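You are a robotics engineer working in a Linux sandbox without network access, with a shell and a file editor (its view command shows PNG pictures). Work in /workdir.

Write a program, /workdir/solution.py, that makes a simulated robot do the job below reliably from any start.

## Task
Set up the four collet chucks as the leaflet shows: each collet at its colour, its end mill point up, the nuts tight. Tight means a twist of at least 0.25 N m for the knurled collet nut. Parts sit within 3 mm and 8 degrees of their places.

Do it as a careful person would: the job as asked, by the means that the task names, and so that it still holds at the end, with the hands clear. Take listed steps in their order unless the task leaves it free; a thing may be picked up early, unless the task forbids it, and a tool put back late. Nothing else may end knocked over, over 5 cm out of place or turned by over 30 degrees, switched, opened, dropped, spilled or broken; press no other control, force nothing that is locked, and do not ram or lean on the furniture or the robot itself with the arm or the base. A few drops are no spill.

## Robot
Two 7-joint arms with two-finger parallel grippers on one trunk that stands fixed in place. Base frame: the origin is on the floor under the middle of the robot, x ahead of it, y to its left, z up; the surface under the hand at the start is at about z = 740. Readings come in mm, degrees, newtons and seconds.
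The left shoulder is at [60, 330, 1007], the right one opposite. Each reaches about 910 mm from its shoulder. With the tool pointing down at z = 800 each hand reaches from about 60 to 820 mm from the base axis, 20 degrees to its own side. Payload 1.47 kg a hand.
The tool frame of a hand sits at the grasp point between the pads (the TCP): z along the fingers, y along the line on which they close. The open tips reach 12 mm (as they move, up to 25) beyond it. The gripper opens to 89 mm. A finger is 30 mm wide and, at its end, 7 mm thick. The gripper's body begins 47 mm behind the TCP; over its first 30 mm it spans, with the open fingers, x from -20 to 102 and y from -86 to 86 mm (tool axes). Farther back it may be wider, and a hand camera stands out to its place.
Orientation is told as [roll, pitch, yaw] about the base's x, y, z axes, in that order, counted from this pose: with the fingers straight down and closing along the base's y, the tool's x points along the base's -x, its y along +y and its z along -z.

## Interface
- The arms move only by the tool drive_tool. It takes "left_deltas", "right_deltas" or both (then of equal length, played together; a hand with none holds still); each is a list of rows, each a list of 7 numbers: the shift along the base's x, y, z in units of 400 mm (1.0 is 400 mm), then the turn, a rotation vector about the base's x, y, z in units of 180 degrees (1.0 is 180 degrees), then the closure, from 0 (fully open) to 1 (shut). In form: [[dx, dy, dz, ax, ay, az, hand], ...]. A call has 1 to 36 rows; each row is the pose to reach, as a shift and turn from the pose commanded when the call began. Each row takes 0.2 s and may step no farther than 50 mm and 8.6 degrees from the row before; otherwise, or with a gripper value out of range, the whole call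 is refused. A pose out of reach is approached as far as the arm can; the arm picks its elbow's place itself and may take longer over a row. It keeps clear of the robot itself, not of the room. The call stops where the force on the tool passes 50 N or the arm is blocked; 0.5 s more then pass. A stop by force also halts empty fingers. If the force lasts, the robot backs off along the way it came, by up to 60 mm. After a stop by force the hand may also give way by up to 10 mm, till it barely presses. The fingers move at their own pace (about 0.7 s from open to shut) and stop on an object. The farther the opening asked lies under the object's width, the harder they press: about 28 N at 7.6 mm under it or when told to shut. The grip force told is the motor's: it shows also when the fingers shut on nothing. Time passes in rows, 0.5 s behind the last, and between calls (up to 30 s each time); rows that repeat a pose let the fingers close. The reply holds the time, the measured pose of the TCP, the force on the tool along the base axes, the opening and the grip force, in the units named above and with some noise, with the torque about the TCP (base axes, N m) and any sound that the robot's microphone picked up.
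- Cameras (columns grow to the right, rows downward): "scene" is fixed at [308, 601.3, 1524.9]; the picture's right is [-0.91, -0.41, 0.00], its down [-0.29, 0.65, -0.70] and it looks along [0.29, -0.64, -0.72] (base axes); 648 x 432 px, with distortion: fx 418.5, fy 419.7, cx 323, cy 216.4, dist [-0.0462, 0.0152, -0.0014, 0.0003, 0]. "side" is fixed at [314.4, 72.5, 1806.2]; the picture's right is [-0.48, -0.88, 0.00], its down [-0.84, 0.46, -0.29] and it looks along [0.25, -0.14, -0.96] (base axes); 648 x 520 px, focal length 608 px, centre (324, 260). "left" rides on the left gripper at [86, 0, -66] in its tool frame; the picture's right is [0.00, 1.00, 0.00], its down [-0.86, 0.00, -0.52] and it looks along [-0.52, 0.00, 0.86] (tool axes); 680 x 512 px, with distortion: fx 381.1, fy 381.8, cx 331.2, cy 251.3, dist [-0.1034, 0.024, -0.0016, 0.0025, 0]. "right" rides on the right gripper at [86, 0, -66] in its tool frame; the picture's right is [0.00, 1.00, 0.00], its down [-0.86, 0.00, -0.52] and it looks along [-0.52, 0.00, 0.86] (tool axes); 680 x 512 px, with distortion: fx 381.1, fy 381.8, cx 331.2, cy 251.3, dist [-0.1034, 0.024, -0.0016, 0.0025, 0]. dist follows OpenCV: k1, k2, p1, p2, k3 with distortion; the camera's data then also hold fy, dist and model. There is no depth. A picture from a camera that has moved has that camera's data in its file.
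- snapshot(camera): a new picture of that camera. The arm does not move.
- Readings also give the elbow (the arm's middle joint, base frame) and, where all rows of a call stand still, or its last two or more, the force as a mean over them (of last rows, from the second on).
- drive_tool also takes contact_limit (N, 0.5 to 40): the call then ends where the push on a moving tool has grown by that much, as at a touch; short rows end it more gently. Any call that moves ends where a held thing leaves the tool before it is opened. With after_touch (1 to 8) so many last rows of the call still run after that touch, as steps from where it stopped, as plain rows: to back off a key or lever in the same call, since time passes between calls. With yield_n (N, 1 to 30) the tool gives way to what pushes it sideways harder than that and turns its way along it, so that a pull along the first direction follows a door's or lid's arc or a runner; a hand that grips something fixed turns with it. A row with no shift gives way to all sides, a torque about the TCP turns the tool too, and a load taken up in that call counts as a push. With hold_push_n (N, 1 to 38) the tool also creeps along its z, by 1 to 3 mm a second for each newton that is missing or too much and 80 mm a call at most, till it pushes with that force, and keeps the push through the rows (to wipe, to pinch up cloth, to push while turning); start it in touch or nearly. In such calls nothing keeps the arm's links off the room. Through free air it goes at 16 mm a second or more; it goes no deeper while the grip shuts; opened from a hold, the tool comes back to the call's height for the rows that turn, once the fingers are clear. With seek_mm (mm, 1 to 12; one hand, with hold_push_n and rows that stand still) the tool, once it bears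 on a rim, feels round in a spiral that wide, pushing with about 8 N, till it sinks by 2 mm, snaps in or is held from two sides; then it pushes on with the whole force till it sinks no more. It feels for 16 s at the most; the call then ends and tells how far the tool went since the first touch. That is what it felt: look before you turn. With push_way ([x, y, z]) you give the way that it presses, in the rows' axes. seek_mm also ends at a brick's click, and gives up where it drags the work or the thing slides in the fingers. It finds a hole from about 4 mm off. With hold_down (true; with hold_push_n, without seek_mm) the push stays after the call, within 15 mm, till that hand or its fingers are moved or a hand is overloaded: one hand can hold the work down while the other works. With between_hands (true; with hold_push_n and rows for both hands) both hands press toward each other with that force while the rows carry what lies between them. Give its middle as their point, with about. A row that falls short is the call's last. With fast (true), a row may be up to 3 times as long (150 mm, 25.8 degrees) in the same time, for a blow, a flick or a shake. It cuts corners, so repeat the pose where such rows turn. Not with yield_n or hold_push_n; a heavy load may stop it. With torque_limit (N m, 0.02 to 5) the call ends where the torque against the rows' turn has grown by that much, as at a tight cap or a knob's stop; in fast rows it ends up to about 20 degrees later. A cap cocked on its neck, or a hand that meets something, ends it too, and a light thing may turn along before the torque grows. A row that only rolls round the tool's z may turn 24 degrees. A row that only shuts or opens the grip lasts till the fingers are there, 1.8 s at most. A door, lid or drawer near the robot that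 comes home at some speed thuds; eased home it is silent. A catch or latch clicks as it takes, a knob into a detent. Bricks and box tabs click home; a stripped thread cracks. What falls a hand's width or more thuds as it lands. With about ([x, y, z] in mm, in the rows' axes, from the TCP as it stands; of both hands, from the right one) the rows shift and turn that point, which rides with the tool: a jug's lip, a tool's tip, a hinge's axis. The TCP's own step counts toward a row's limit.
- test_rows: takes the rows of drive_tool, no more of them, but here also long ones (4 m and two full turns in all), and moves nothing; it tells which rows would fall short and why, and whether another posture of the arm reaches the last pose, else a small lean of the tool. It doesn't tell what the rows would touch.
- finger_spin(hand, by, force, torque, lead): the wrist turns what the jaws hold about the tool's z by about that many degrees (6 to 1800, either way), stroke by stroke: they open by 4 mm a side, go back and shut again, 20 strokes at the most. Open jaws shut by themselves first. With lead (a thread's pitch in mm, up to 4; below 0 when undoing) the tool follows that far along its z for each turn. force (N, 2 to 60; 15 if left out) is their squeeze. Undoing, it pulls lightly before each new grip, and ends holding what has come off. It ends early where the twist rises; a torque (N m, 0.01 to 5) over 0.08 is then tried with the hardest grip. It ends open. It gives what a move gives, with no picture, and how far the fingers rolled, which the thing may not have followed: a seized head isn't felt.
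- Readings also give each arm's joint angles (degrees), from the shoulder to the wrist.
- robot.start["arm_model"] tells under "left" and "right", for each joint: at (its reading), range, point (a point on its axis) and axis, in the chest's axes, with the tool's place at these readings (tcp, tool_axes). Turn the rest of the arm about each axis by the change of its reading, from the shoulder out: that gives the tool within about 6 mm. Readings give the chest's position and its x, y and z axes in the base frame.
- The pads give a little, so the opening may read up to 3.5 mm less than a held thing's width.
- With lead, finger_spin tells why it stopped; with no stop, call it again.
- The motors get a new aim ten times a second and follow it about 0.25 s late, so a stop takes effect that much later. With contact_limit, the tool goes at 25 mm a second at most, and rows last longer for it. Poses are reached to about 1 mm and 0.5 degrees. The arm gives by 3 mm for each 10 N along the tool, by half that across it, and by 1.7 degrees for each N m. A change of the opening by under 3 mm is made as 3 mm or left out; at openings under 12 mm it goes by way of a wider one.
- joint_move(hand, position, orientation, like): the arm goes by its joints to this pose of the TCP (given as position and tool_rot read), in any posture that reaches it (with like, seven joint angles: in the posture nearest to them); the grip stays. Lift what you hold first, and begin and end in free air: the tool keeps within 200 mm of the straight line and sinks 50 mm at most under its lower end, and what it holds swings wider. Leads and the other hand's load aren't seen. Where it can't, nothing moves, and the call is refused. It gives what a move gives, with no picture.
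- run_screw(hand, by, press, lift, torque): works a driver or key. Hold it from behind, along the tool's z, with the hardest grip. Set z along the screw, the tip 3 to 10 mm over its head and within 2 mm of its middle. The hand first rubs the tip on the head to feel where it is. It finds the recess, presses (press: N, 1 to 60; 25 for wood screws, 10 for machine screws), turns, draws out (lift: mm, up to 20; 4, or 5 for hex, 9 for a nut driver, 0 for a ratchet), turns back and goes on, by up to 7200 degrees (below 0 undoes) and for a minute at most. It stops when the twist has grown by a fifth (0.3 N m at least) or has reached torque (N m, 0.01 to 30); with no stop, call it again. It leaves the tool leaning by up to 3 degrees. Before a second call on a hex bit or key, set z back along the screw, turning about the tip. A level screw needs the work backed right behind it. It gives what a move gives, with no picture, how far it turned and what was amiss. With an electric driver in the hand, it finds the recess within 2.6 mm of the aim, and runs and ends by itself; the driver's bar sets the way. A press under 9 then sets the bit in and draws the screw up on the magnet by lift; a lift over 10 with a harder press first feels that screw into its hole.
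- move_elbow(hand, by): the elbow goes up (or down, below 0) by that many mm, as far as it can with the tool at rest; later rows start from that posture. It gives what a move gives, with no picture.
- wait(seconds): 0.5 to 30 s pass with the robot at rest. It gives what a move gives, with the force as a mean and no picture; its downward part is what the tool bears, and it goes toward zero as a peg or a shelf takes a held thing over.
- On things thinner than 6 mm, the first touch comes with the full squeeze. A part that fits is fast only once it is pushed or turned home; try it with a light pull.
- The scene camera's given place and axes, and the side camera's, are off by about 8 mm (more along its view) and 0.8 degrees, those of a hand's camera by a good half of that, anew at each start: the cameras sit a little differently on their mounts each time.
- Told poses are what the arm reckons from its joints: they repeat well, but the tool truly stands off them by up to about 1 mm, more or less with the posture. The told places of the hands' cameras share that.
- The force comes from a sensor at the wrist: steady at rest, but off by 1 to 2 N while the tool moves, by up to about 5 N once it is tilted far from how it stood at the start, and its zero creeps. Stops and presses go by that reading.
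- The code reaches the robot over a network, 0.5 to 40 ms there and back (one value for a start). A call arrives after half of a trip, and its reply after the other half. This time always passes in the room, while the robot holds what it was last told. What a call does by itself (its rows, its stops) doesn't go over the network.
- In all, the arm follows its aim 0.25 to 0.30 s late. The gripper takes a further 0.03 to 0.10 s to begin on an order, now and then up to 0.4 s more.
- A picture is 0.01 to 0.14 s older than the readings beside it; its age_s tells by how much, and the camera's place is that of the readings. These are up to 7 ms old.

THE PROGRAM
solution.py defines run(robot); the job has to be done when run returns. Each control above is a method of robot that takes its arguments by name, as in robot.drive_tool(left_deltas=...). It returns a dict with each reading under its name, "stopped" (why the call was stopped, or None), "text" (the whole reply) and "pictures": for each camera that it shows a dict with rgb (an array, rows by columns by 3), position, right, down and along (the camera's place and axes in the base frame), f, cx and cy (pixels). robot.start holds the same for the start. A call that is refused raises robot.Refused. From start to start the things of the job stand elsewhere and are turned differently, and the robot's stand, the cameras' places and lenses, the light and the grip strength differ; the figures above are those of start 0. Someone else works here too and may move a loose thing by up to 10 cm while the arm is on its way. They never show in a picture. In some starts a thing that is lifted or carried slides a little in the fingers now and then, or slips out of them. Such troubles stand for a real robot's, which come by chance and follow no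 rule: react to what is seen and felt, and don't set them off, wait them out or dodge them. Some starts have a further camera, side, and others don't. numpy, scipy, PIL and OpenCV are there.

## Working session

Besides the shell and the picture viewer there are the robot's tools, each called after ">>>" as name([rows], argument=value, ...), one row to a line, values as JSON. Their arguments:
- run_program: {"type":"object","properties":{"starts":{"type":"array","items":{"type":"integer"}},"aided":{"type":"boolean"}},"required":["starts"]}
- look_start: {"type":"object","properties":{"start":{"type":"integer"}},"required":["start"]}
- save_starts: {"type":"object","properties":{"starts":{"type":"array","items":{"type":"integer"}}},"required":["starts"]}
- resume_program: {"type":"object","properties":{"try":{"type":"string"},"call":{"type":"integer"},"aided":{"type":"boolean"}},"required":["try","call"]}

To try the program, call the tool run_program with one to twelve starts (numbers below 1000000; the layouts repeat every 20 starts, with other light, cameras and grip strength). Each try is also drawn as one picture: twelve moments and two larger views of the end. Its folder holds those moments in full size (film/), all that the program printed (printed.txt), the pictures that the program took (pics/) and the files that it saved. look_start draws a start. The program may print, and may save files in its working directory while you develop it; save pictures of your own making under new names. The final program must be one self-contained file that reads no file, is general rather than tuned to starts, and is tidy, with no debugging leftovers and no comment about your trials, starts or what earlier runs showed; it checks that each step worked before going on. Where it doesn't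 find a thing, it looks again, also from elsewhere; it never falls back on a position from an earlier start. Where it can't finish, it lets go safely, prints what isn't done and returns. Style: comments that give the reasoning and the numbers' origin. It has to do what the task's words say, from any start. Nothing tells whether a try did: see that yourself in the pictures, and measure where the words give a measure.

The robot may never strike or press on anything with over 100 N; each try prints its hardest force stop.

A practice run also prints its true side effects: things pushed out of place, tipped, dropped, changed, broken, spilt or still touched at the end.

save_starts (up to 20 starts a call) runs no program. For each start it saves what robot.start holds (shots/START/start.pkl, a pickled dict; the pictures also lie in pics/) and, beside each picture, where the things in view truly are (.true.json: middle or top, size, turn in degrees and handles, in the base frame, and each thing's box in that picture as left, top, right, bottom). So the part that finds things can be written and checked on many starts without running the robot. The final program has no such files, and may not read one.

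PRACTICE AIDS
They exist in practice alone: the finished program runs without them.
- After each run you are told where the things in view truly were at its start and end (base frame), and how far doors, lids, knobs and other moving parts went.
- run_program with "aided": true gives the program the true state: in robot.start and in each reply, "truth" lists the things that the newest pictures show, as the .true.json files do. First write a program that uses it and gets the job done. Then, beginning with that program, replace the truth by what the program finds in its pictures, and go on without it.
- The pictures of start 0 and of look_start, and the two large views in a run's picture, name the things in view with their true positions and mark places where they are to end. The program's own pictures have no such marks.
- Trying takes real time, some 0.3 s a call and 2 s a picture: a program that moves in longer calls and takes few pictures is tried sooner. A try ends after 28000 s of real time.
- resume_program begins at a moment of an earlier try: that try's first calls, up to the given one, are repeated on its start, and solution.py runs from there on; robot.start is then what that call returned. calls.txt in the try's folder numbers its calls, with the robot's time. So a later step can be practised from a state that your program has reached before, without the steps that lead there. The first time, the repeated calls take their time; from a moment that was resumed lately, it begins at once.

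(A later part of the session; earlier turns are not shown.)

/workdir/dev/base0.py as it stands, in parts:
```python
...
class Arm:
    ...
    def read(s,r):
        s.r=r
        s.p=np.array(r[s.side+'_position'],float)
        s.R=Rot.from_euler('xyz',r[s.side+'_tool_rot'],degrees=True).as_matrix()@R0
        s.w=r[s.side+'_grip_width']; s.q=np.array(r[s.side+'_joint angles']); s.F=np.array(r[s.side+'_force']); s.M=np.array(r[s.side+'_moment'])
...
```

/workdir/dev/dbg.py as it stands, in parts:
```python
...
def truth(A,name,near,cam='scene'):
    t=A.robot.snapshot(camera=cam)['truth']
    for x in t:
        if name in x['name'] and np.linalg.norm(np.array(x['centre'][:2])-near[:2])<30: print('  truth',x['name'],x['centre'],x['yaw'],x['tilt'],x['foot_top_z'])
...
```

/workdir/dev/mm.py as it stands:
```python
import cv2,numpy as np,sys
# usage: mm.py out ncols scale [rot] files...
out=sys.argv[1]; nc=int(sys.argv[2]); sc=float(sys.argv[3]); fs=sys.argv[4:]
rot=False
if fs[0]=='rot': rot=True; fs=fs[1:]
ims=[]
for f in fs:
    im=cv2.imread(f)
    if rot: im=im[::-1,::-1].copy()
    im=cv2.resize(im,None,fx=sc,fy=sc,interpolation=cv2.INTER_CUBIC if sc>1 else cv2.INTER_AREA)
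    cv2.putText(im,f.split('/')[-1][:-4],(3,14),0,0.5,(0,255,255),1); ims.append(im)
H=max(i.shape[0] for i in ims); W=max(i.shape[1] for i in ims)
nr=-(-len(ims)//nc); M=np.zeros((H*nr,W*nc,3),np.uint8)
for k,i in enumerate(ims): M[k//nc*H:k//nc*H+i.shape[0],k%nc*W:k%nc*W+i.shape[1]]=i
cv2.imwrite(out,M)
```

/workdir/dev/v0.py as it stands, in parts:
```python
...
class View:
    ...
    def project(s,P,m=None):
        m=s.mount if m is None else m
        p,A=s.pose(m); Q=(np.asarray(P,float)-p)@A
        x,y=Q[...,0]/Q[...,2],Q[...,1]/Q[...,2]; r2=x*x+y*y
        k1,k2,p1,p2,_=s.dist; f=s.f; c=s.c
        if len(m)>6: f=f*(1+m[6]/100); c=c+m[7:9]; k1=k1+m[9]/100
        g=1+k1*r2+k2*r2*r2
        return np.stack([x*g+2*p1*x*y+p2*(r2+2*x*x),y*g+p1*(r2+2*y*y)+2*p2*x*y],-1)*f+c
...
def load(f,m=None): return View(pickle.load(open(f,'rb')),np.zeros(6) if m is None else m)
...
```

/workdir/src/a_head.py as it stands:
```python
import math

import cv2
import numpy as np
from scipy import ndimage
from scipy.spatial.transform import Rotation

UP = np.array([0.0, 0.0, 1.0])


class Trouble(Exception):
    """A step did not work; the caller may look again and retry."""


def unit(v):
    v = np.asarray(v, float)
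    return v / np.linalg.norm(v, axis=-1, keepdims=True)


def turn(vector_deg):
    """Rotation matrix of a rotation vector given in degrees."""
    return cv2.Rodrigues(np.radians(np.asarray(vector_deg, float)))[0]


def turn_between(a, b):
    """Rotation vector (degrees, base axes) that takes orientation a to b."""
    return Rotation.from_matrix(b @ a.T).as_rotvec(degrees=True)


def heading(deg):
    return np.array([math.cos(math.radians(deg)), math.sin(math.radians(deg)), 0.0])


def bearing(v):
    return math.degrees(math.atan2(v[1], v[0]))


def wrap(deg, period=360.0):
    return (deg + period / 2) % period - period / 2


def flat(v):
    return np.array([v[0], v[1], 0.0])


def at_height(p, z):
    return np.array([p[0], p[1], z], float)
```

```bash
cd /workdir; ls runs/013_start21 | tr '\n' ' '; echo; ls runs/011_start0 | tr '\n' ' '; echo; ls shots/0 shots/0/*; ls pics | head; nproc; free -g; cat dev/ex7.py
```

```text
calls.txt film.png left_b0.pkl left_b0.png left_b1.pkl left_b1.png left_b2.pkl left_b2.png left_b3.pkl left_b3.png left_b4.pkl left_b4.png left_c00.pkl left_c00.png left_c01.pkl left_c01.png left_h0.pkl left_h0.png left_h1.pkl left_h1.png left_o0.pkl left_o0.png left_o1.pkl left_o1.png left_o2.pkl left_o2.png left_p0.pkl left_p0.png left_p1.pkl left_p1.png left_s0.pkl left_s0.png left_s1.pkl left_s1.png left_s2.pkl left_s2.png left_s3.pkl left_s3.png left_s4.pkl left_s4.png left_s5.pkl left_s5.png left_t0.pkl left_t0.png left_t1.pkl left_t1.png left_t2.pkl left_t2.png left_t3.pkl left_t3.png left_t4.pkl left_t4.png left_t5.pkl left_t5.png printed.txt right_b0.pkl right_b0.png right_b1.pkl right_b1.png right_b2.pkl right_b2.png right_b3.pkl right_b3.png right_b4.pkl right_b4.png right_h2.pkl right_h2.png right_h3.pkl right_h3.png right_h4.pkl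 right_h4.png right_h5.pkl right_h5.png right_h6.pkl right_h6.png right_h7.pkl right_h7.png right_h8.pkl right_h8.png right_o0.pkl right_o0.png right_o1.pkl right_o1.png right_o2.pkl right_o2.png right_p2.pkl right_p2.png right_p3.pkl right_p3.png right_p4.pkl right_p4.png right_p5.pkl right_p5.png right_p6.pkl right_p6.png right_p7.pkl right_p7.png right_p8.pkl right_p8.png right_s0.pkl right_s0.png right_s1.pkl right_s1.png right_s2.pkl right_s2.png right_s3.pkl right_s3.png right_s4.pkl right_s4.png right_s5.pkl right_s5.png right_t0.pkl right_t0.png right_t1.pkl right_t1.png right_t2.pkl right_t2.png right_t3.pkl right_t3.png right_t4.pkl right_t4.png right_t5.pkl right_t5.png solution.py truth.pk truth2.pk 
calls.txt film.png left_b0.pkl left_b0.png left_b1.pkl left_b1.png left_b2.pkl left_b2.png left_b3.pkl left_b3.png left_b4.pkl left_b4.png left_o0.pkl left_o0.png left_o1.pkl left_o1.png left_o2.pkl left_o2.png left_s0.pkl left_s0.png left_s1.pkl left_s1.png left_s2.pkl left_s2.png left_s3.pkl left_s3.png left_s4.pkl left_s4.png left_s5.pkl left_s5.png printed.txt right_b0.pkl right_b0.png right_b1.pkl right_b1.png right_b2.pkl right_b2.png right_b3.pkl right_b3.png right_b4.pkl right_b4.png right_o0.pkl right_o0.png right_o1.pkl right_o1.png right_o2.pkl right_o2.png right_s0.pkl right_s0.png right_s1.pkl right_s1.png right_s2.pkl right_s2.png right_s3.pkl right_s3.png right_s4.pkl right_s4.png right_s5.pkl right_s5.png solution.py truth.pk 
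shots/0/start.pkl

shots/0:
pics
start.pkl

shots/0/pics:
000_left.json
000_left.png
000_left.true.json
000_right.json
000_right.png
000_right.true.json
000_scene.json
000_scene.png
000_scene.true.json
000_side.json
000_side.png
000_side.true.json
2
               total        used        free      shared  buff/cache   available
Mem:               3           0           3           0           0           3
Swap:              0           0           0
exec(open('dev/v0.py').read())
from scipy.optimize import least_squares
def block(x,g):
    hl,hw,pitch,r,th,tw=g
    L=[seg([-140,35,0],[140,35,0]),seg([-140,-35,0],[140,-35,0]),seg([-140,-35,0],[-140,35,0]),seg([140,-35,0],[140,35,0])]
    L=[(p*[hl/140,hw/35,1],t) for p,t in L]
    for k in range(4):
        c=(k-1.5)*pitch
        p,t=seg([-24,-27,0],[24,-27,0]); L.append((p*[th/24,tw/27,1]+[c,0,0],t))
        for s in(-1,1): 
            p,t=seg([s*24,-27,0],[s*24,-35,0],2); L.append((p*[th/24,1,1]+[c,0,0],t))
    P,T=cat(L); R=turn(UP*x[2]); return P@R.T+[x[0],x[1],x[3]],T@R.T
g0=np.array([140,35,70,16,24,27.])
for side in('left','right'):
    fs=sorted(glob.glob(f'runs/007_start16/{side}_b*.pkl'))
    vs=[load(f) for f in fs]
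    x0=np.array([508,36,-171,802.])
    # per view: coarse shift search, then a free fit
    obs=[]
    for v in vs:
        best=None
        for dx in np.arange(-14,15,1.5):
          for dy in np.arange(-14,15,1.5):
            P,T=block(x0+[dx,dy,0,0],g0); uv=v.project(P); t=unit(v.project(P+0.1*T)-uv); n=np.c_[-t[:,1],t[:,0]]
            sc=np.minimum(np.linalg.norm(v.sample((uv+1.5*n)[None])-v.sample((uv-1.5*n)[None]),axis=2),60).sum()
            if best is None or sc>best[0]: best=sc,dx,dy
        x=x0+[best[1],best[2],0,0]; m=np.zeros(6); v.mount=m
        for reach in(5,4,3,2,1.5):
            P,T=block(x,g0); e,n,ok,b=find_edges(v,P,T,reach)
            r=least_squares(lambda m_:np.r_[((v.project(P,m_)-e)*n).sum(1)[ok],m_/10],m,loss='cauchy',f_scale=reach/4); m[:]=r.x
        res=((v.project(P)-e)*n).sum(1); ok&=abs(res)<0.8
        obs.append((e,n,ok)); print(best[1:],ok.sum(),res[ok].std().round(2),end=' | ')
    print()
    for name,nm,fg,fz in(('mount',6,0,0),('mount+z',6,0,1),('mount+geo',6,1,1),('lens',10,1,1)):
        def resid(p,split=False):
            x=np.r_[p[:3],p[3] if fz else 802]; g=p[4:10] if fg else g0; P,T=block(x,g)
            R=[((v.project(P,p[10:])-e)*n).sum(1)[ok] for v,(e,n,ok) in zip(vs,obs)]
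            return R if split else np.concatenate(R)
        r=least_squares(resid,np.r_[x0,g0,np.zeros(nm)],loss='soft_l1',f_scale=0.5)
        print(side,name,r.x[:4],r.x[4:10],r.x[10:],'rms',np.array([q.std() for q in resid(r.x,True)]))
        if name=='mount': np.save(f'dev/mount16_{side}.npy',r.x[10:])
    # per view residual shift
    m=np.load(f'dev/mount16_{side}.npy')
    for v,(e,n,ok) in zip(vs,obs):
        r=least_squares(lambda x:((v.project(block(x,g0)[0],m)-e)*n).sum(1)[ok],x0); print(r.x,np.round(v.pic['q']))
```

View /workdir/start0/pics/000_scene.png

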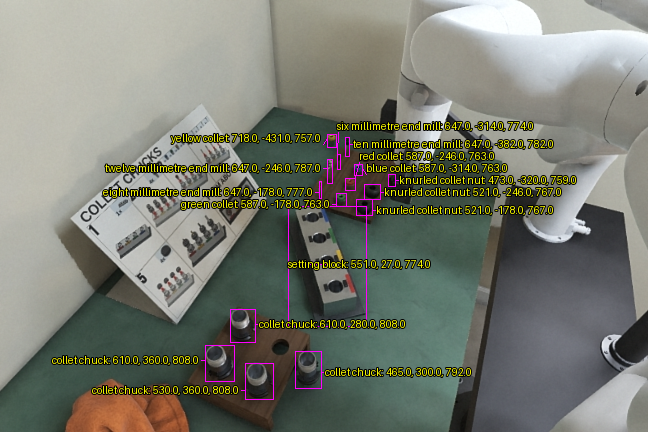

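```bash
cd /workdir; python3 dev/mm.py dev/m0.png 3 0.75 rot runs/013_start42/right_s?.png; python3 dev/mm.py dev/m1.png 3 0.75 rot runs/013_start42/left_s?.png; cat dev/list.py; python3 dev/list.py 2>/dev/null | head -60
```

```text
import json,glob,pickle,sys
for s in range(20):
    d=pickle.load(open(f'shots/{s}/start.pkl','rb'))
    print('==',s,[k for k in ('scene','side','left','right') if k in d or k in d.get('pictures',{})], d['left_position'],d['left_tool_rot'],d['right_position'],d['right_tool_rot'],d['chest position'])
    th={}
    for f in glob.glob(f'shots/{s}/pics/*.true.json'):
        for t in json.load(open(f))['things']:
            th[(t['name'],tuple(t['centre']))]=t
    for k in sorted(th):
        t=th[k]; print('   ',t['name'],t['centre'],t['size'],t['yaw'],t['tilt'],t['foot_top_z'], {a:b for a,b in t.items() if a not in('name','centre','size','yaw','tilt','foot_top_z','box')} or '')
== 0 ['scene', 'side', 'left', 'right'] [386.5, 63.2, 1095.6] [-0.1, 0.0, 0.0] [365.5, -365.7, 1107.0] [0.0, 0.0, -0.1] [0.1, -0.2, 1007.0]
    blue collet [587.0, -314.0, 763.0] [25.0, 25.0, 34.0] 90.0 0 [746.0, 780.0] 
    collet chuck [465.0, 300.0, 792.0] [46.0, 43.0, 104.0] -55.0 0 [740.0, 844.0] 
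    collet chuck [530.0, 360.0, 808.0] [46.0, 43.0, 104.0] 90.0 0 [756.0, 860.0] 
    collet chuck [610.0, 280.0, 808.0] [46.0, 43.0, 104.0] 90.0 0 [756.0, 860.0] 
    collet chuck [610.0, 360.0, 808.0] [46.0, 43.0, 104.0] 180.0 0 [756.0, 860.0] 
    eight millimetre end mill [647.0, -178.0, 777.0] [8.0, 8.0, 63.0] 90.0 0 [746.0, 809.0] 
    green collet [587.0, -178.0, 763.0] [25.0, 25.0, 34.0] 90.0 0 [746.0, 780.0] 
    knurled collet nut [473.0, -320.0, 759.0] [42.0, 42.0, 22.0] 59.0 26 [736.0, 782.0] 
    knurled collet nut [521.0, -246.0, 767.0] [42.0, 42.0, 22.0] 90.0 0 [756.0, 778.0] 
    knurled collet nut [521.0, -178.0, 767.0] [42.0, 42.0, 22.0] 90.0 0 [756.0, 778.0] 
    red collet [587.0, -246.0, 763.0] [25.0, 25.0, 34.0] 90.0 0 [746.0, 780.0] 
    setting block [551.0, 27.0, 774.0] [304.0, 110.0, 68.0] -52.0 0 [740.0, 808.0] 
    six millimetre end mill [647.0, -314.0, 774.0] [6.0, 6.0, 57.0] 90.0 0 [746.0, 803.0] 
    ten millimetre end mill [647.0, -382.0, 782.0] [10.0, 10.0, 72.0] 90.0 0 [746.0, 818.0] 
    twelve millimetre end mill [647.0, -246.0, 787.0] [12.0, 12.0, 83.0] 90.0 0 [746.0, 829.0] 
    yellow collet [718.0, -431.0, 757.0] [25.0, 25.0, 34.0] 86.0 0 [740.0, 774.0] 
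== 1 ['scene', 'side', 'left', 'right'] [446.5, 122.0, 1013.9] [0.0, 0.0, 0.1] [396.2, -239.2, 1085.3] [0.0, 0.0, 0.1] [-0.0, 0.0, 1007.2]
    blue collet [644.0, -258.0, 763.0] [25.0, 25.0, 34.0] 90.0 0 [746.0, 780.0] 
    collet chuck [511.0, 335.0, 792.0] [46.0, 43.0, 104.0] -80.0 0 [740.0, 844.0] 
    collet chuck [580.0, 410.0, 808.0] [46.0, 43.0, 104.0] 90.0 0 [756.0, 860.0] 
    collet chuck [660.0, 330.0, 808.0] [46.0, 43.0, 104.0] 90.0 0 [756.0, 860.0] 
    collet chuck [660.0, 410.0, 808.0] [46.0, 43.0, 104.0] -180.0 0 [756.0, 860.0] 
    eight millimetre end mill [703.0, -121.0, 777.0] [8.0, 8.0, 63.0] 90.0 0 [746.0, 809.0] 
    green collet [643.0, -122.0, 763.0] [25.0, 25.0, 34.0] 90.0 0 [746.0, 780.0] 
    knurled collet nut [503.0, -231.0, 751.0] [42.0, 42.0, 22.0] 149.0 0 [740.0, 762.0] 
    knurled collet nut [577.0, -122.0, 767.0] [42.0, 42.0, 22.0] 90.0 0 [756.0, 778.0] 
    knurled collet nut [578.0, -190.0, 767.0] [42.0, 42.0, 22.0] 90.0 0 [756.0, 778.0] 
    red collet [644.0, -190.0, 763.0] [25.0, 25.0, 34.0] 90.0 0 [746.0, 780.0] 
    setting block [577.0, 85.0, 774.0] [304.0, 110.0, 68.0] -62.0 0 [740.0, 808.0] 
    six millimetre end mill [704.0, -257.0, 774.0] [6.0, 6.0, 57.0] 90.0 0 [746.0, 803.0] 
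    ten millimetre end mill [705.0, -325.0, 782.0] [10.0, 10.0, 72.0] 90.0 0 [746.0, 818.0] 
    twelve millimetre end mill [704.0, -189.0, 787.0] [12.0, 12.0, 83.0] 90.0 0 [746.0, 829.0] 
    yellow collet [629.0, -408.0, 757.0] [25.0, 25.0, 34.0] -39.0 0 [740.0, 774.0] 
== 2 ['scene', 'side', 'left', 'right'] [461.2, -36.9, 1041.5] [0.0, 0.0, 0.0] [454.4, -464.7, 1008.0] [-0.1, -0.1, 0.1] [-0.1, 0.1, 1007.0]
    blue collet [637.0, -414.0, 763.0] [25.0, 25.0, 34.0] 90.0 0 [746.0, 780.0] 
    collet chuck [473.0, 210.0, 792.0] [46.0, 43.0, 104.0] 106.0 0 [740.0, 844.0] 
    collet chuck [579.0, 255.0, 808.0] [46.0, 43.0, 104.0] 93.0 0 [756.0, 860.0] 
    collet chuck [659.0, 259.0, 808.0] [46.0, 43.0, 104.0] -177.0 0 [756.0, 860.0] 
    collet chuck [664.0, 179.0, 808.0] [46.0, 43.0, 104.0] 93.0 0 [756.0, 860.0] 
    eight millimetre end mill [697.0, -278.0, 777.0] [8.0, 8.0, 63.0] 90.0 0 [746.0, 809.0] 
    green collet [637.0, -278.0, 763.0] [25.0, 25.0, 34.0] 90.0 0 [746.0, 780.0] 
    knurled collet nut [491.0, -407.0, 751.0] [42.0, 42.0, 22.0] -171.0 0 [740.0, 762.0] 
    knurled collet nut [578.0, -354.0, 767.0] [42.0, 42.0, 22.0] -92.0 0 [756.0, 778.0] 
    knurled collet nut [580.0, -253.0, 767.0] [42.0, 42.0, 22.0] -162.0 0 [756.0, 778.0] 
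    red collet [637.0, -346.0, 763.0] [25.0, 25.0, 34.0] 90.0 0 [746.0, 780.0] 
    setting block [593.0, -4.0, 774.0] [304.0, 110.0, 68.0] -12.0 0 [740.0, 808.0] 
    six millimetre end mill [697.0, -414.0, 774.0] [6.0, 6.0, 57.0] 90.0 0 [746.0, 803.0] 
    ten millimetre end mill [697.0, -482.0, 782.0] [10.0, 10.0, 72.0] 90.0 0 [746.0, 818.0] 
    twelve millimetre end mill [697.0, -346.0, 787.0] [12.0, 12.0, 83.0] 90.0 0 [746.0, 829.0] 
    yellow collet [746.0, -557.0, 757.0] [25.0, 25.0, 34.0] -171.0 0 [740.0, 774.0] 
== 3 ['scene', 'side', 'left', 'right'] [459.7, 54.6, 1002.7] [0.0, 0.0, 0.0] [409.2, -303.9, 1050.8] [0.1, 0.0, 0.1] [-0.1, 0.3, 1006.8]
    blue collet [645.0, -258.0, 763.0] [25.0, 25.0, 34.0] 91.0 0 [746.0, 780.0] 
    collet chuck [512.0, 304.0, 792.0] [46.0, 43.0, 104.0] 25.0 0 [740.0, 844.0] 
    collet chuck [562.0, 413.0, 808.0] [46.0, 43.0, 104.0] 99.0 0 [756.0, 860.0] 
    collet chuck [641.0, 425.0, 808.0] [46.0, 43.0, 104.0] -171.0 0 [756.0, 860.0] 
    collet chuck [653.0, 346.0, 808.0] [46.0, 43.0, 104.0] 99.0 0 [756.0, 860.0] 
    eight millimetre end mill [703.0, -121.0, 777.0] [8.0, 8.0, 63.0] 91.0 0 [746.0, 809.0] 
    green collet [643.0, -122.0, 763.0] [25.0, 25.0, 34.0] 91.0 0 [746.0, 780.0] 
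    knurled collet nut [523.0, -294.0, 751.0] [42.0, 42.0, 22.0] 167.0 0 [740.0, 762.0] 
```

View /workdir/dev/m0.png

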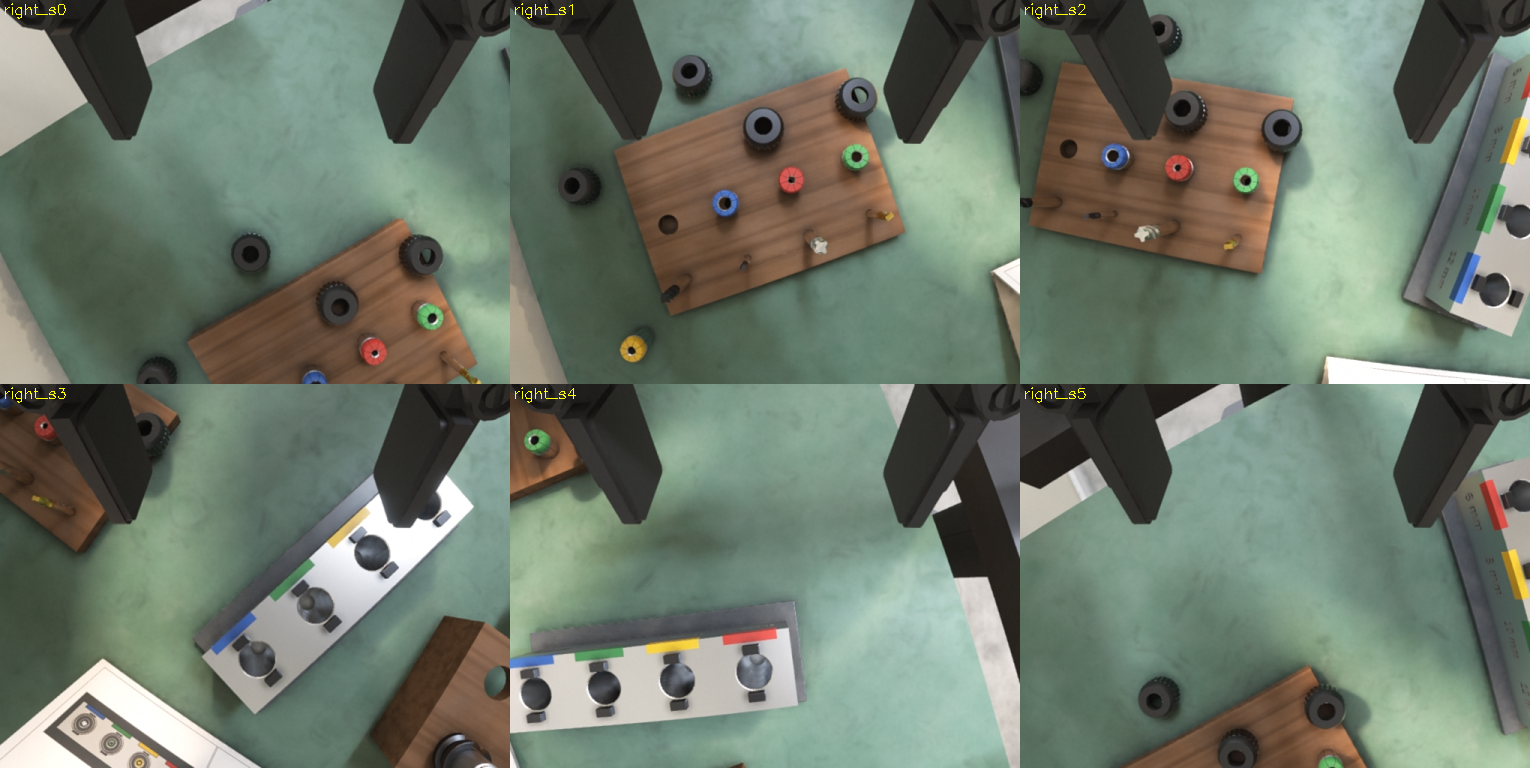

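View /workdir/dev/m1.png

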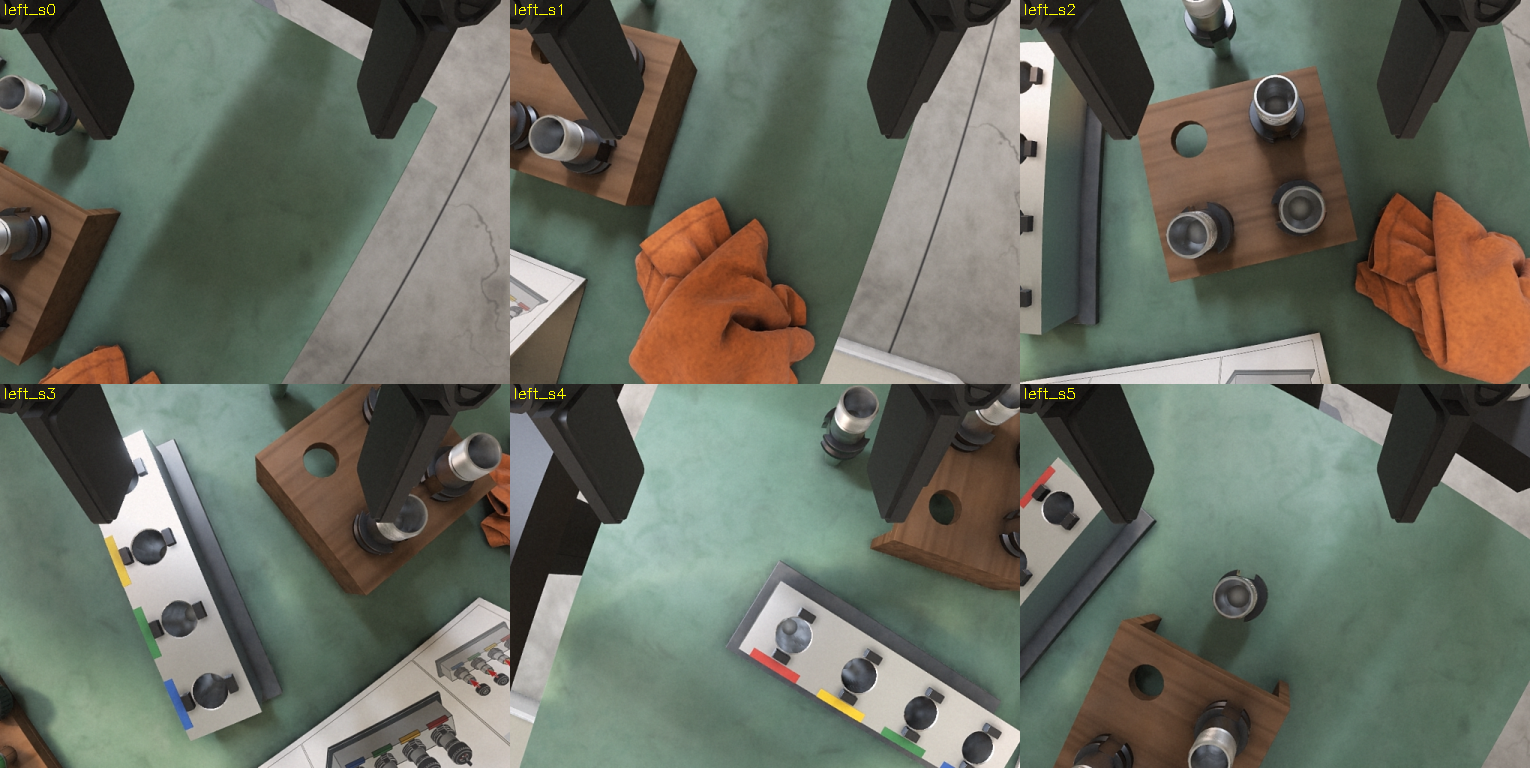

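```bash
cd /workdir; cat > dev/list2.py <<'E'
import json,glob,pickle,sys,math
for s in range(20):
    th={}
    for f in glob.glob(f'shots/{s}/pics/*.true.json'):
        for t in json.load(open(f))['things']: th[(t['name'],tuple(t['centre']))]=t
    o=[]
    for k in sorted(th):
        t=th[k]; n=t['name']; c=t['centre']; f=t['foot_top_z'][0]
        short={'collet chuck':'C','knurled collet nut':'N','setting block':'B'}.get(n,n.split()[0][:3])
        std=(short=='C' and f==756) or (short=='N' and f==756 and t['tilt']==0) or (f==746 and t['tilt']==0 and short not in 'CNB')
        if not std or short=='ten': o.append(f"{short}({c[0]:.0f},{c[1]:.0f},{c[2]:.0f}"+(f" t{t['tilt']}" if t['tilt'] else '')+(f" y{t['yaw']:.0f}" if short in 'B' or t['tilt'] else '')+')')
    print(s,' '.join(o))
E
python3 dev/list2.py; python3 - <<'E'
import pickle
s=pickle.load(open('/workdir/shots/0/start.pkl','rb')); print(s['arm_model']['right']); print(list(s))
E
```

```text
0 C(465,300,792) N(473,-320,759 t26 y59) B(551,27,774 y-52) ten(647,-382,782) yel(718,-431,757)
1 C(511,335,792) N(503,-231,751) B(577,85,774 y-62) ten(705,-325,782) yel(629,-408,757)
2 C(473,210,792) N(491,-407,751) B(593,-4,774 y-12) ten(697,-482,782) yel(746,-557,757)
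3 C(512,304,792) N(523,-294,751) B(609,77,774 y-27) ten(706,-325,782) yel(666,-453,757)
4 C(476,355,792) N(480,-186,751 t180 y-69) B(564,112,774 y-137) ten(697,-332,782) yel(736,-435,757)
5 C(479,141,792) N(494,-408,751) B(567,-40,774 y-16) ten(697,-482,782) yel(688,-575,757)
6 C(555,347,792) N(546,-262,751) B(645,131,774 y-29) ten(747,-332,782) yel(646,-415,757)
7 C(499,258,792) N(527,-367,760 t31 y-65) B(601,29,774 y-140) ten(697,-432,782) yel(761,-504,757)
8 C(488,355,792) B(558,158,774 y18) ten(697,-322,782)
9 C(485,351,792) B(604,92,774 y-154) ten(697,-332,782) yel(721,-431,757)
10 C(654,155,792) N(437,-399,751) B(561,6,774 y15) ten(647,-432,782) yel(665,-506,757)
11 C(477,236,792) N(509,-365,751) B(601,-143,774 y3) ten(697,-482,782) yel(777,-396,757)
12 C(506,315,763 t90 y-75) B(586,91,774 y10) ten(697,-332,782) yel(771,-371,757)
13 C(443,331,792) gre(583,-132,757) B(511,-25,774 y6) ten(647,-382,782) yel(641,-443,757)
14 N(518,-302,760 t30 y74) B(597,43,774 y-78) ten(686,-381,782) yel(725,-451,757)
15 C(506,288,792) N(498,-285,751) B(668,117,774 y88) ten(697,-332,782) yel(613,-423,757)
16 C(361,219,763 t90 y84) N(453,-393,751) B(508,36,774 y-171) ten(647,-432,782) yel(720,-456,757)
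17 N(456,-378,751) B(514,4,774 y48) ten(647,-432,782)
18 C(709,39,763 t90 y-172) gre(658,-224,757) N(490,-392,751) B(569,-74,774 y-6) ten(695,-471,782)
19 C(496,307,792) N(509,-340,751) B(606,-3,774 y-4) ten(692,-379,782) yel(680,-456,757)
{'at': [-63.2, -44.09, 34.86, 121.98, 23.55, 95.92, 146.05], 'range': [[-175.0, 175.0], [-116.0, 118.0], [-175.0, 175.0], [-3.0, 181.0], [-175.0, 175.0], [-95.0, 178.0], [-175.0, 175.0]], 'point': [[60.0, -330.0, 0.0], [60.0, -330.0, 0.0], [-31.9, -148.0, 210.4], [8.8, -162.1, 240.4], [302.3, -322.9, 346.7], [302.3, -322.9, 346.7], [365.4, -365.5, 249.8]], 'axis': [[0.0, 0.0, 1.0], [0.8926, 0.4508, 0.0], [-0.3137, 0.6211, 0.7182], [0.5474, 0.7363, -0.3977], [0.8243, -0.5566, 0.104], [0.5596, 0.8288, -0.0003], [0.0006, -0.0008, -1.0]], 'slides': [False, False, False, False, False, False, False], 'tcp': [365.5, -365.6, 100.0], 'tool_axes': [[-1.0, 0.0015, -0.0006], [0.0015, 1.0, -0.0008], [0.0006, -0.0008, -1.0]]}
['stopped', 'text', 'clock', 'left_position', 'left_tool_rot', 'left_force', 'left_moment', 'left_grip_width', 'left_grip_force', 'left_joint angles', 'left_elbow', 'right_position', 'right_tool_rot', 'right_force', 'right_moment', 'right_grip_width', 'right_grip_force', 'right_joint angles', 'right_elbow', 'chest position', 'chest axes', 'pictures', 'arm_model']
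```

```bash
cd /workdir; python3 dev/mm.py dev/m0.png 3 0.75 rot runs/013_start31/right_t[0-3].png runs/013_start31/left_t[2-4].png runs/013_start34/right_t[1,2].png
```

```text
(no output)
```

View /workdir/dev/m0.png

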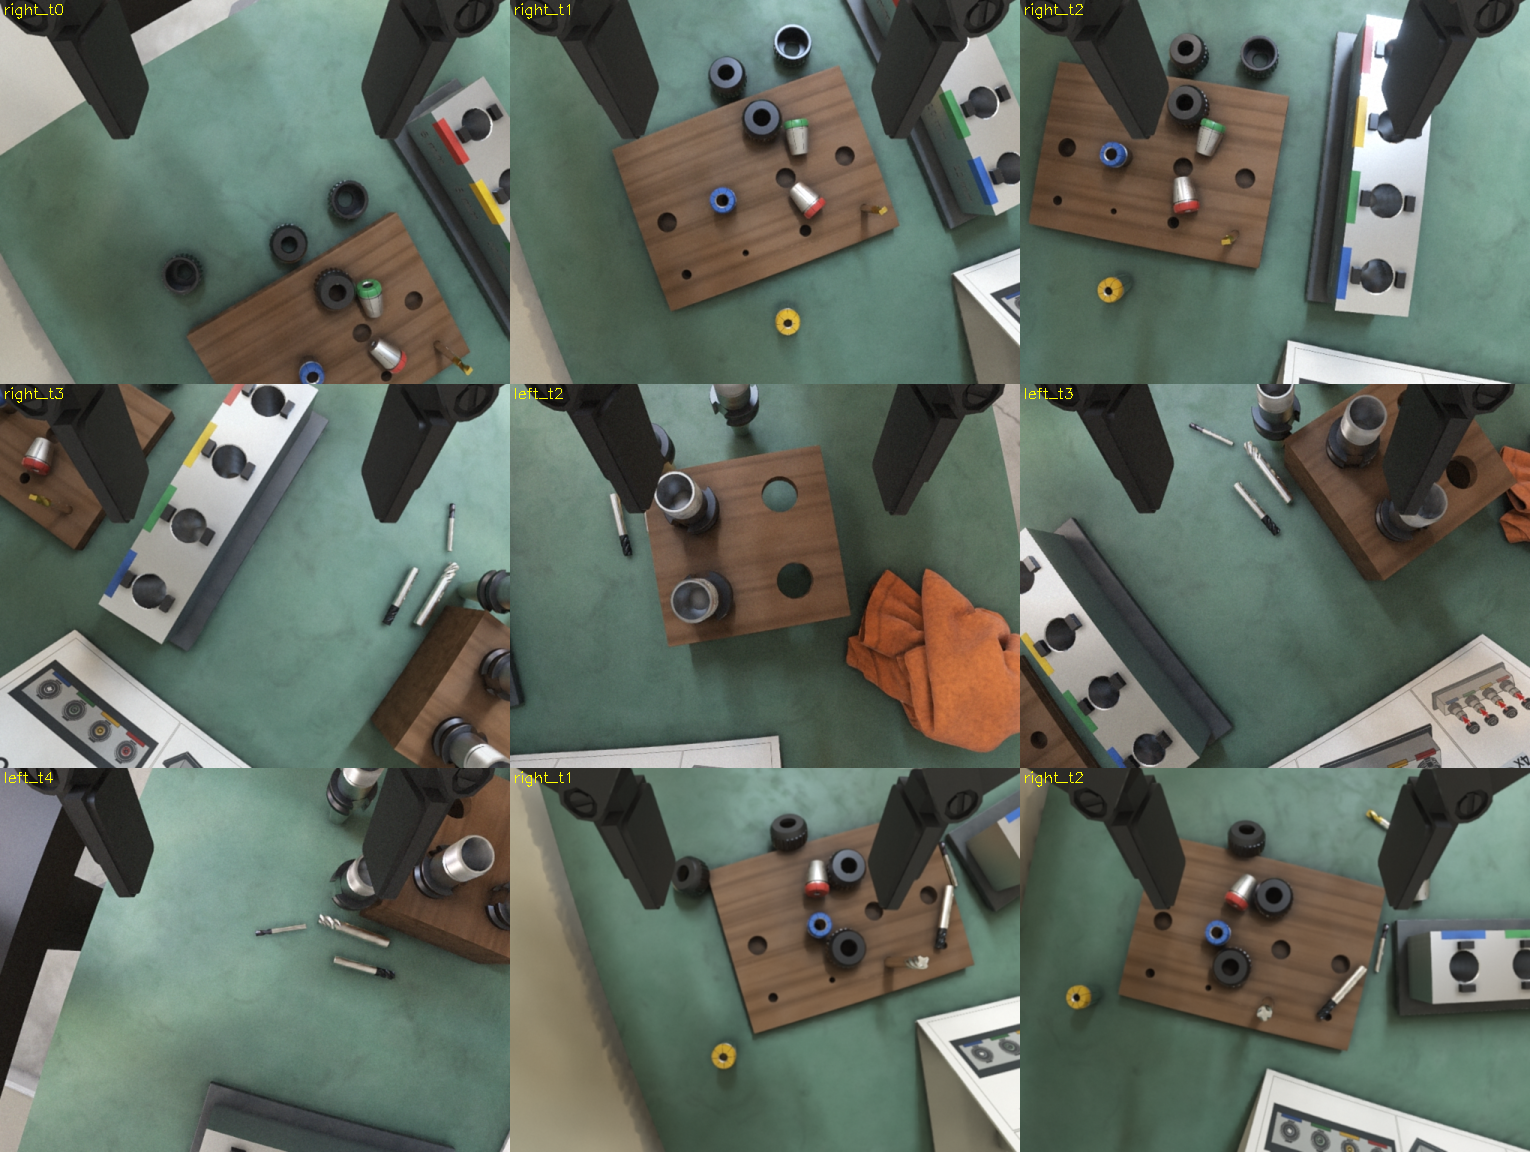

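```bash
cd /workdir; cat > dev/ex10.py <<'E'
exec(open('dev/v0.py').read())
import collections
import matplotlib
E
python3 -c "import matplotlib" ; cat > dev/ex10.py <<'E'
exec(open('dev/v0.py').read())
import collections
S=collections.defaultdict(list)
for d in sorted(glob.glob('runs/01[13]_start*')):
    try: th=pickle.load(open(d+'/truth.pk','rb'))
    except: continue
    for side in('left','right'):
      tabs_=[]
      for f in sorted(glob.glob(f'{d}/{side}_[sob]*.pkl')):
        v=load(f); im=cv2.GaussianBlur(v.rgb,(0,0),1).astype(float); L=np.log(im+10)
        g=(L[...,1]-L[...,0]>0.15)&(L[...,1]>L[...,2])&(im[...,1]>40)
        ref=np.median(L[g],0); tabs_.append(ref)
        def add(name,P,rad,pick):
            u=v.project(np.array(P,float)); 
            if not(25<u[0]<655 and 25<u[1]<300): return
            x,y=int(u[0]),int(u[1]); px=L[y-rad:y+rad+1,x-rad:x+rad+1].reshape(-1,3)
            k=np.argsort(-(px@pick))[:max(10,len(px)//8)]; m=np.median(px[k],0)
            S[name].append(np.r_[m[0]-m[1],m[2]-m[1],m.mean()-ref.mean(),m.max()-ref.max()])
        picks={'red':[2,-1,-1],'yellow':[1,1,-2],'green':[-1,2,-1],'blue':[-1,-1,2]}
        for t in th:
            n=t['name']; c=t['centre']; top=t['foot_top_z'][1]
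            if n.endswith('collet'): add(n,[c[0],c[1],top],16,picks[n.split()[0]])
            if 'nut' in n: add('nut',[c[0],c[1],top],10,[0,0,0.]+np.random.randn(3)*0)
            if 'eight' in n: add('gold',[c[0],c[1],top-8],10,[1,1,-2])
            if 'twelve' in n: add('silver',[c[0],c[1],top-8],10,[1,1,1])
            if 'ten ' in n: add('darkmill',[c[0],c[1],top-8],10,[-1,-1,-1]); add('wood',[c[0]-30,c[1]+34,756],4,[0,0,0])
            if 'block' in n:
                R=turn(UP*t['yaw'])
                for k,col in enumerate(picks): add('tab '+col,R@[(k-1.5)*70,-31,0]+[c[0],c[1],802],10,picks[col])
                add('blocktop',R@[0,10,0]+[c[0],c[1],802],4,[0,0,0])
      T=np.array(tabs_)
      if len(T): print(d[-8:],side,'table',np.median(T[:,0]-T[:,1]).round(2),np.median(T[:,2]-T[:,1]).round(2),np.exp(T.mean(1)).round()[:9]-10)
for k in sorted(S):
    a=np.array(S[k]); print(f'{k:14s}',len(a),*[np.percentile(a[:,i],[3,50,97]) for i in range(4)])
E
python3 dev/ex10.py
```

```text
1_start0 left table -0.2 -0.13 [ 95. 101.  95.  83.  89. 108. 104. 120. 118.]
1_start0 right table -0.28 -0.08 [122. 123. 114. 117. 112.  92.  94. 110. 100.]
_start12 left table -0.23 -0.12 [ 95. 104.  99.  76.  89. 116. 106. 119. 109.]
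_start12 right table -0.21 -0.13 [140. 114. 130. 136. 122. 115.  95. 106. 114.]
_start18 left table -0.33 -0.05 [ 97.  96. 100. 102. 110.  82.  85.  90.  87.]
_start18 right table -0.26 -0.06 [112. 116. 119. 127. 113.  99.  91.  98. 106.]
_start21 left table -0.22 -0.1 [ 97. 118. 102.  89.  96. 108. 134. 114. 127.]
_start21 right table -0.2 -0.11 [124.  99. 104. 119. 126. 104.  93.  96. 106.]
_start24 left table -0.25 -0.12 [116. 132. 133. 100. 118. 133. 116. 148. 147.]
_start24 right table -0.27 -0.07 [131. 114. 125. 128. 130. 117. 107. 113. 122.]
_start27 left table -0.22 -0.08 [111. 133. 130.  96. 123.  96. 109. 111. 111.]
_start27 right table -0.28 -0.06 [121.  97. 109. 115. 112. 100.  91. 103. 103.]
_start31 left table -0.2 -0.11 [102. 119. 116. 107.  99. 113. 114. 106.  96.]
_start31 right table -0.23 -0.08 [122. 128. 131. 123. 120. 101.  84. 105.  94.]
_start34 left table -0.26 -0.11 [ 97. 111. 108.  90.  99. 103. 122. 125. 116.]
_start34 right table -0.22 -0.13 [122. 111. 125. 118. 123.  98. 101.  95. 105.]
_start42 left table -0.18 -0.12 [108. 118. 121. 111. 124.  93. 105. 102.  93.]
_start42 right table -0.19 -0.11 [134. 129. 142. 125. 117. 120. 101. 121. 122.]
_start53 left table -0.19 -0.09 [120. 120. 124. 109. 122. 140. 147. 142. 147.]
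_start53 right table -0.22 -0.1 [125. 130. 135. 118. 132. 105. 109. 112. 110.]
_start66 left table -0.23 -0.15 [110. 102. 115.  85. 107. 116. 116. 116. 132.]
_start66 right table -0.24 -0.12 [113. 108. 109. 115. 140.]
_start75 left table -0.19 -0.1 [128. 159. 139. 113. 123. 151. 136. 153. 147.]
_start75 right table -0.28 -0.05 [123. 121. 127. 130. 134. 101. 102. 103. 109.]
_start97 left table -0.19 -0.14 [124. 132. 133. 118. 119. 135. 139. 123. 136.]
_start97 right table -0.2 -0.15 [135. 144. 136. 139. 130. 138. 126. 129. 118.]
blocktop       170 [-0.07  0.    0.05] [-0.08 -0.01  0.05] [0.27 0.45 0.76] [0.2  0.36 0.66]
blue collet    51 [-0.45 -0.35 -0.27] [0.39 0.46 0.54] [-0.3   0.02  0.26] [0.02 0.33 0.55]
darkmill       46 [-0.07  0.    0.08] [-0.12 -0.08  0.  ] [-1.26 -1.05 -0.83] [-1.33 -1.12 -0.9 ]
gold           69 [0.07 0.2  0.41] [-0.86 -0.74 -0.61] [-0.78 -0.34  0.15] [-0.5  -0.02  0.38]
green collet   91 [-0.67 -0.52 -0.34] [-0.48 -0.4  -0.24] [-0.6  -0.2   0.13] [-0.42  0.02  0.28]
nut            128 [-0.1   0.02  0.14] [-0.1  -0.03  0.13] [-1.76 -0.75  0.21] [-1.79 -0.84  0.19]
red collet     62 [0.42 0.84 0.97] [-0.16 -0.09 -0.01] [-0.62 -0.22  0.02] [-0.2   0.24  0.45]
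silver         54 [-0.03  0.02  0.06] [-0.11 -0.05  0.02] [0.33 0.54 0.83] [0.23 0.45 0.73]
tab blue       128 [-0.49 -0.37 -0.25] [0.31 0.47 0.55] [-0.4  -0.08  0.29] [-0.17  0.25  0.55]
tab green      146 [-0.65 -0.52 -0.24] [-0.5  -0.41 -0.08] [-0.66 -0.13  0.25] [-0.41  0.07  0.33]
tab red        96 [0.28 0.81 0.92] [-0.14 -0.06  0.07] [-0.5  -0.14  0.4 ] [-0.1   0.35  0.57]
tab yellow     134 [0.04 0.14 0.25] [-1.16 -0.96 -0.12] [-0.27  0.17  0.49] [0.03 0.47 0.65]
wood           55 [0.19 0.25 0.29] [-0.3  -0.24 -0.17] [-0.34 -0.13  0.02] [-0.2   0.    0.09]
yellow collet  35 [0.12 0.19 0.27] [-1.2  -1.02 -0.92] [-0.17  0.08  0.32] [0.26 0.43 0.61]Traceback (most recent call last):
  File "<string>", line 1, in <module>
    import matplotlib
ModuleNotFoundError: No module named 'matplotlib'
```

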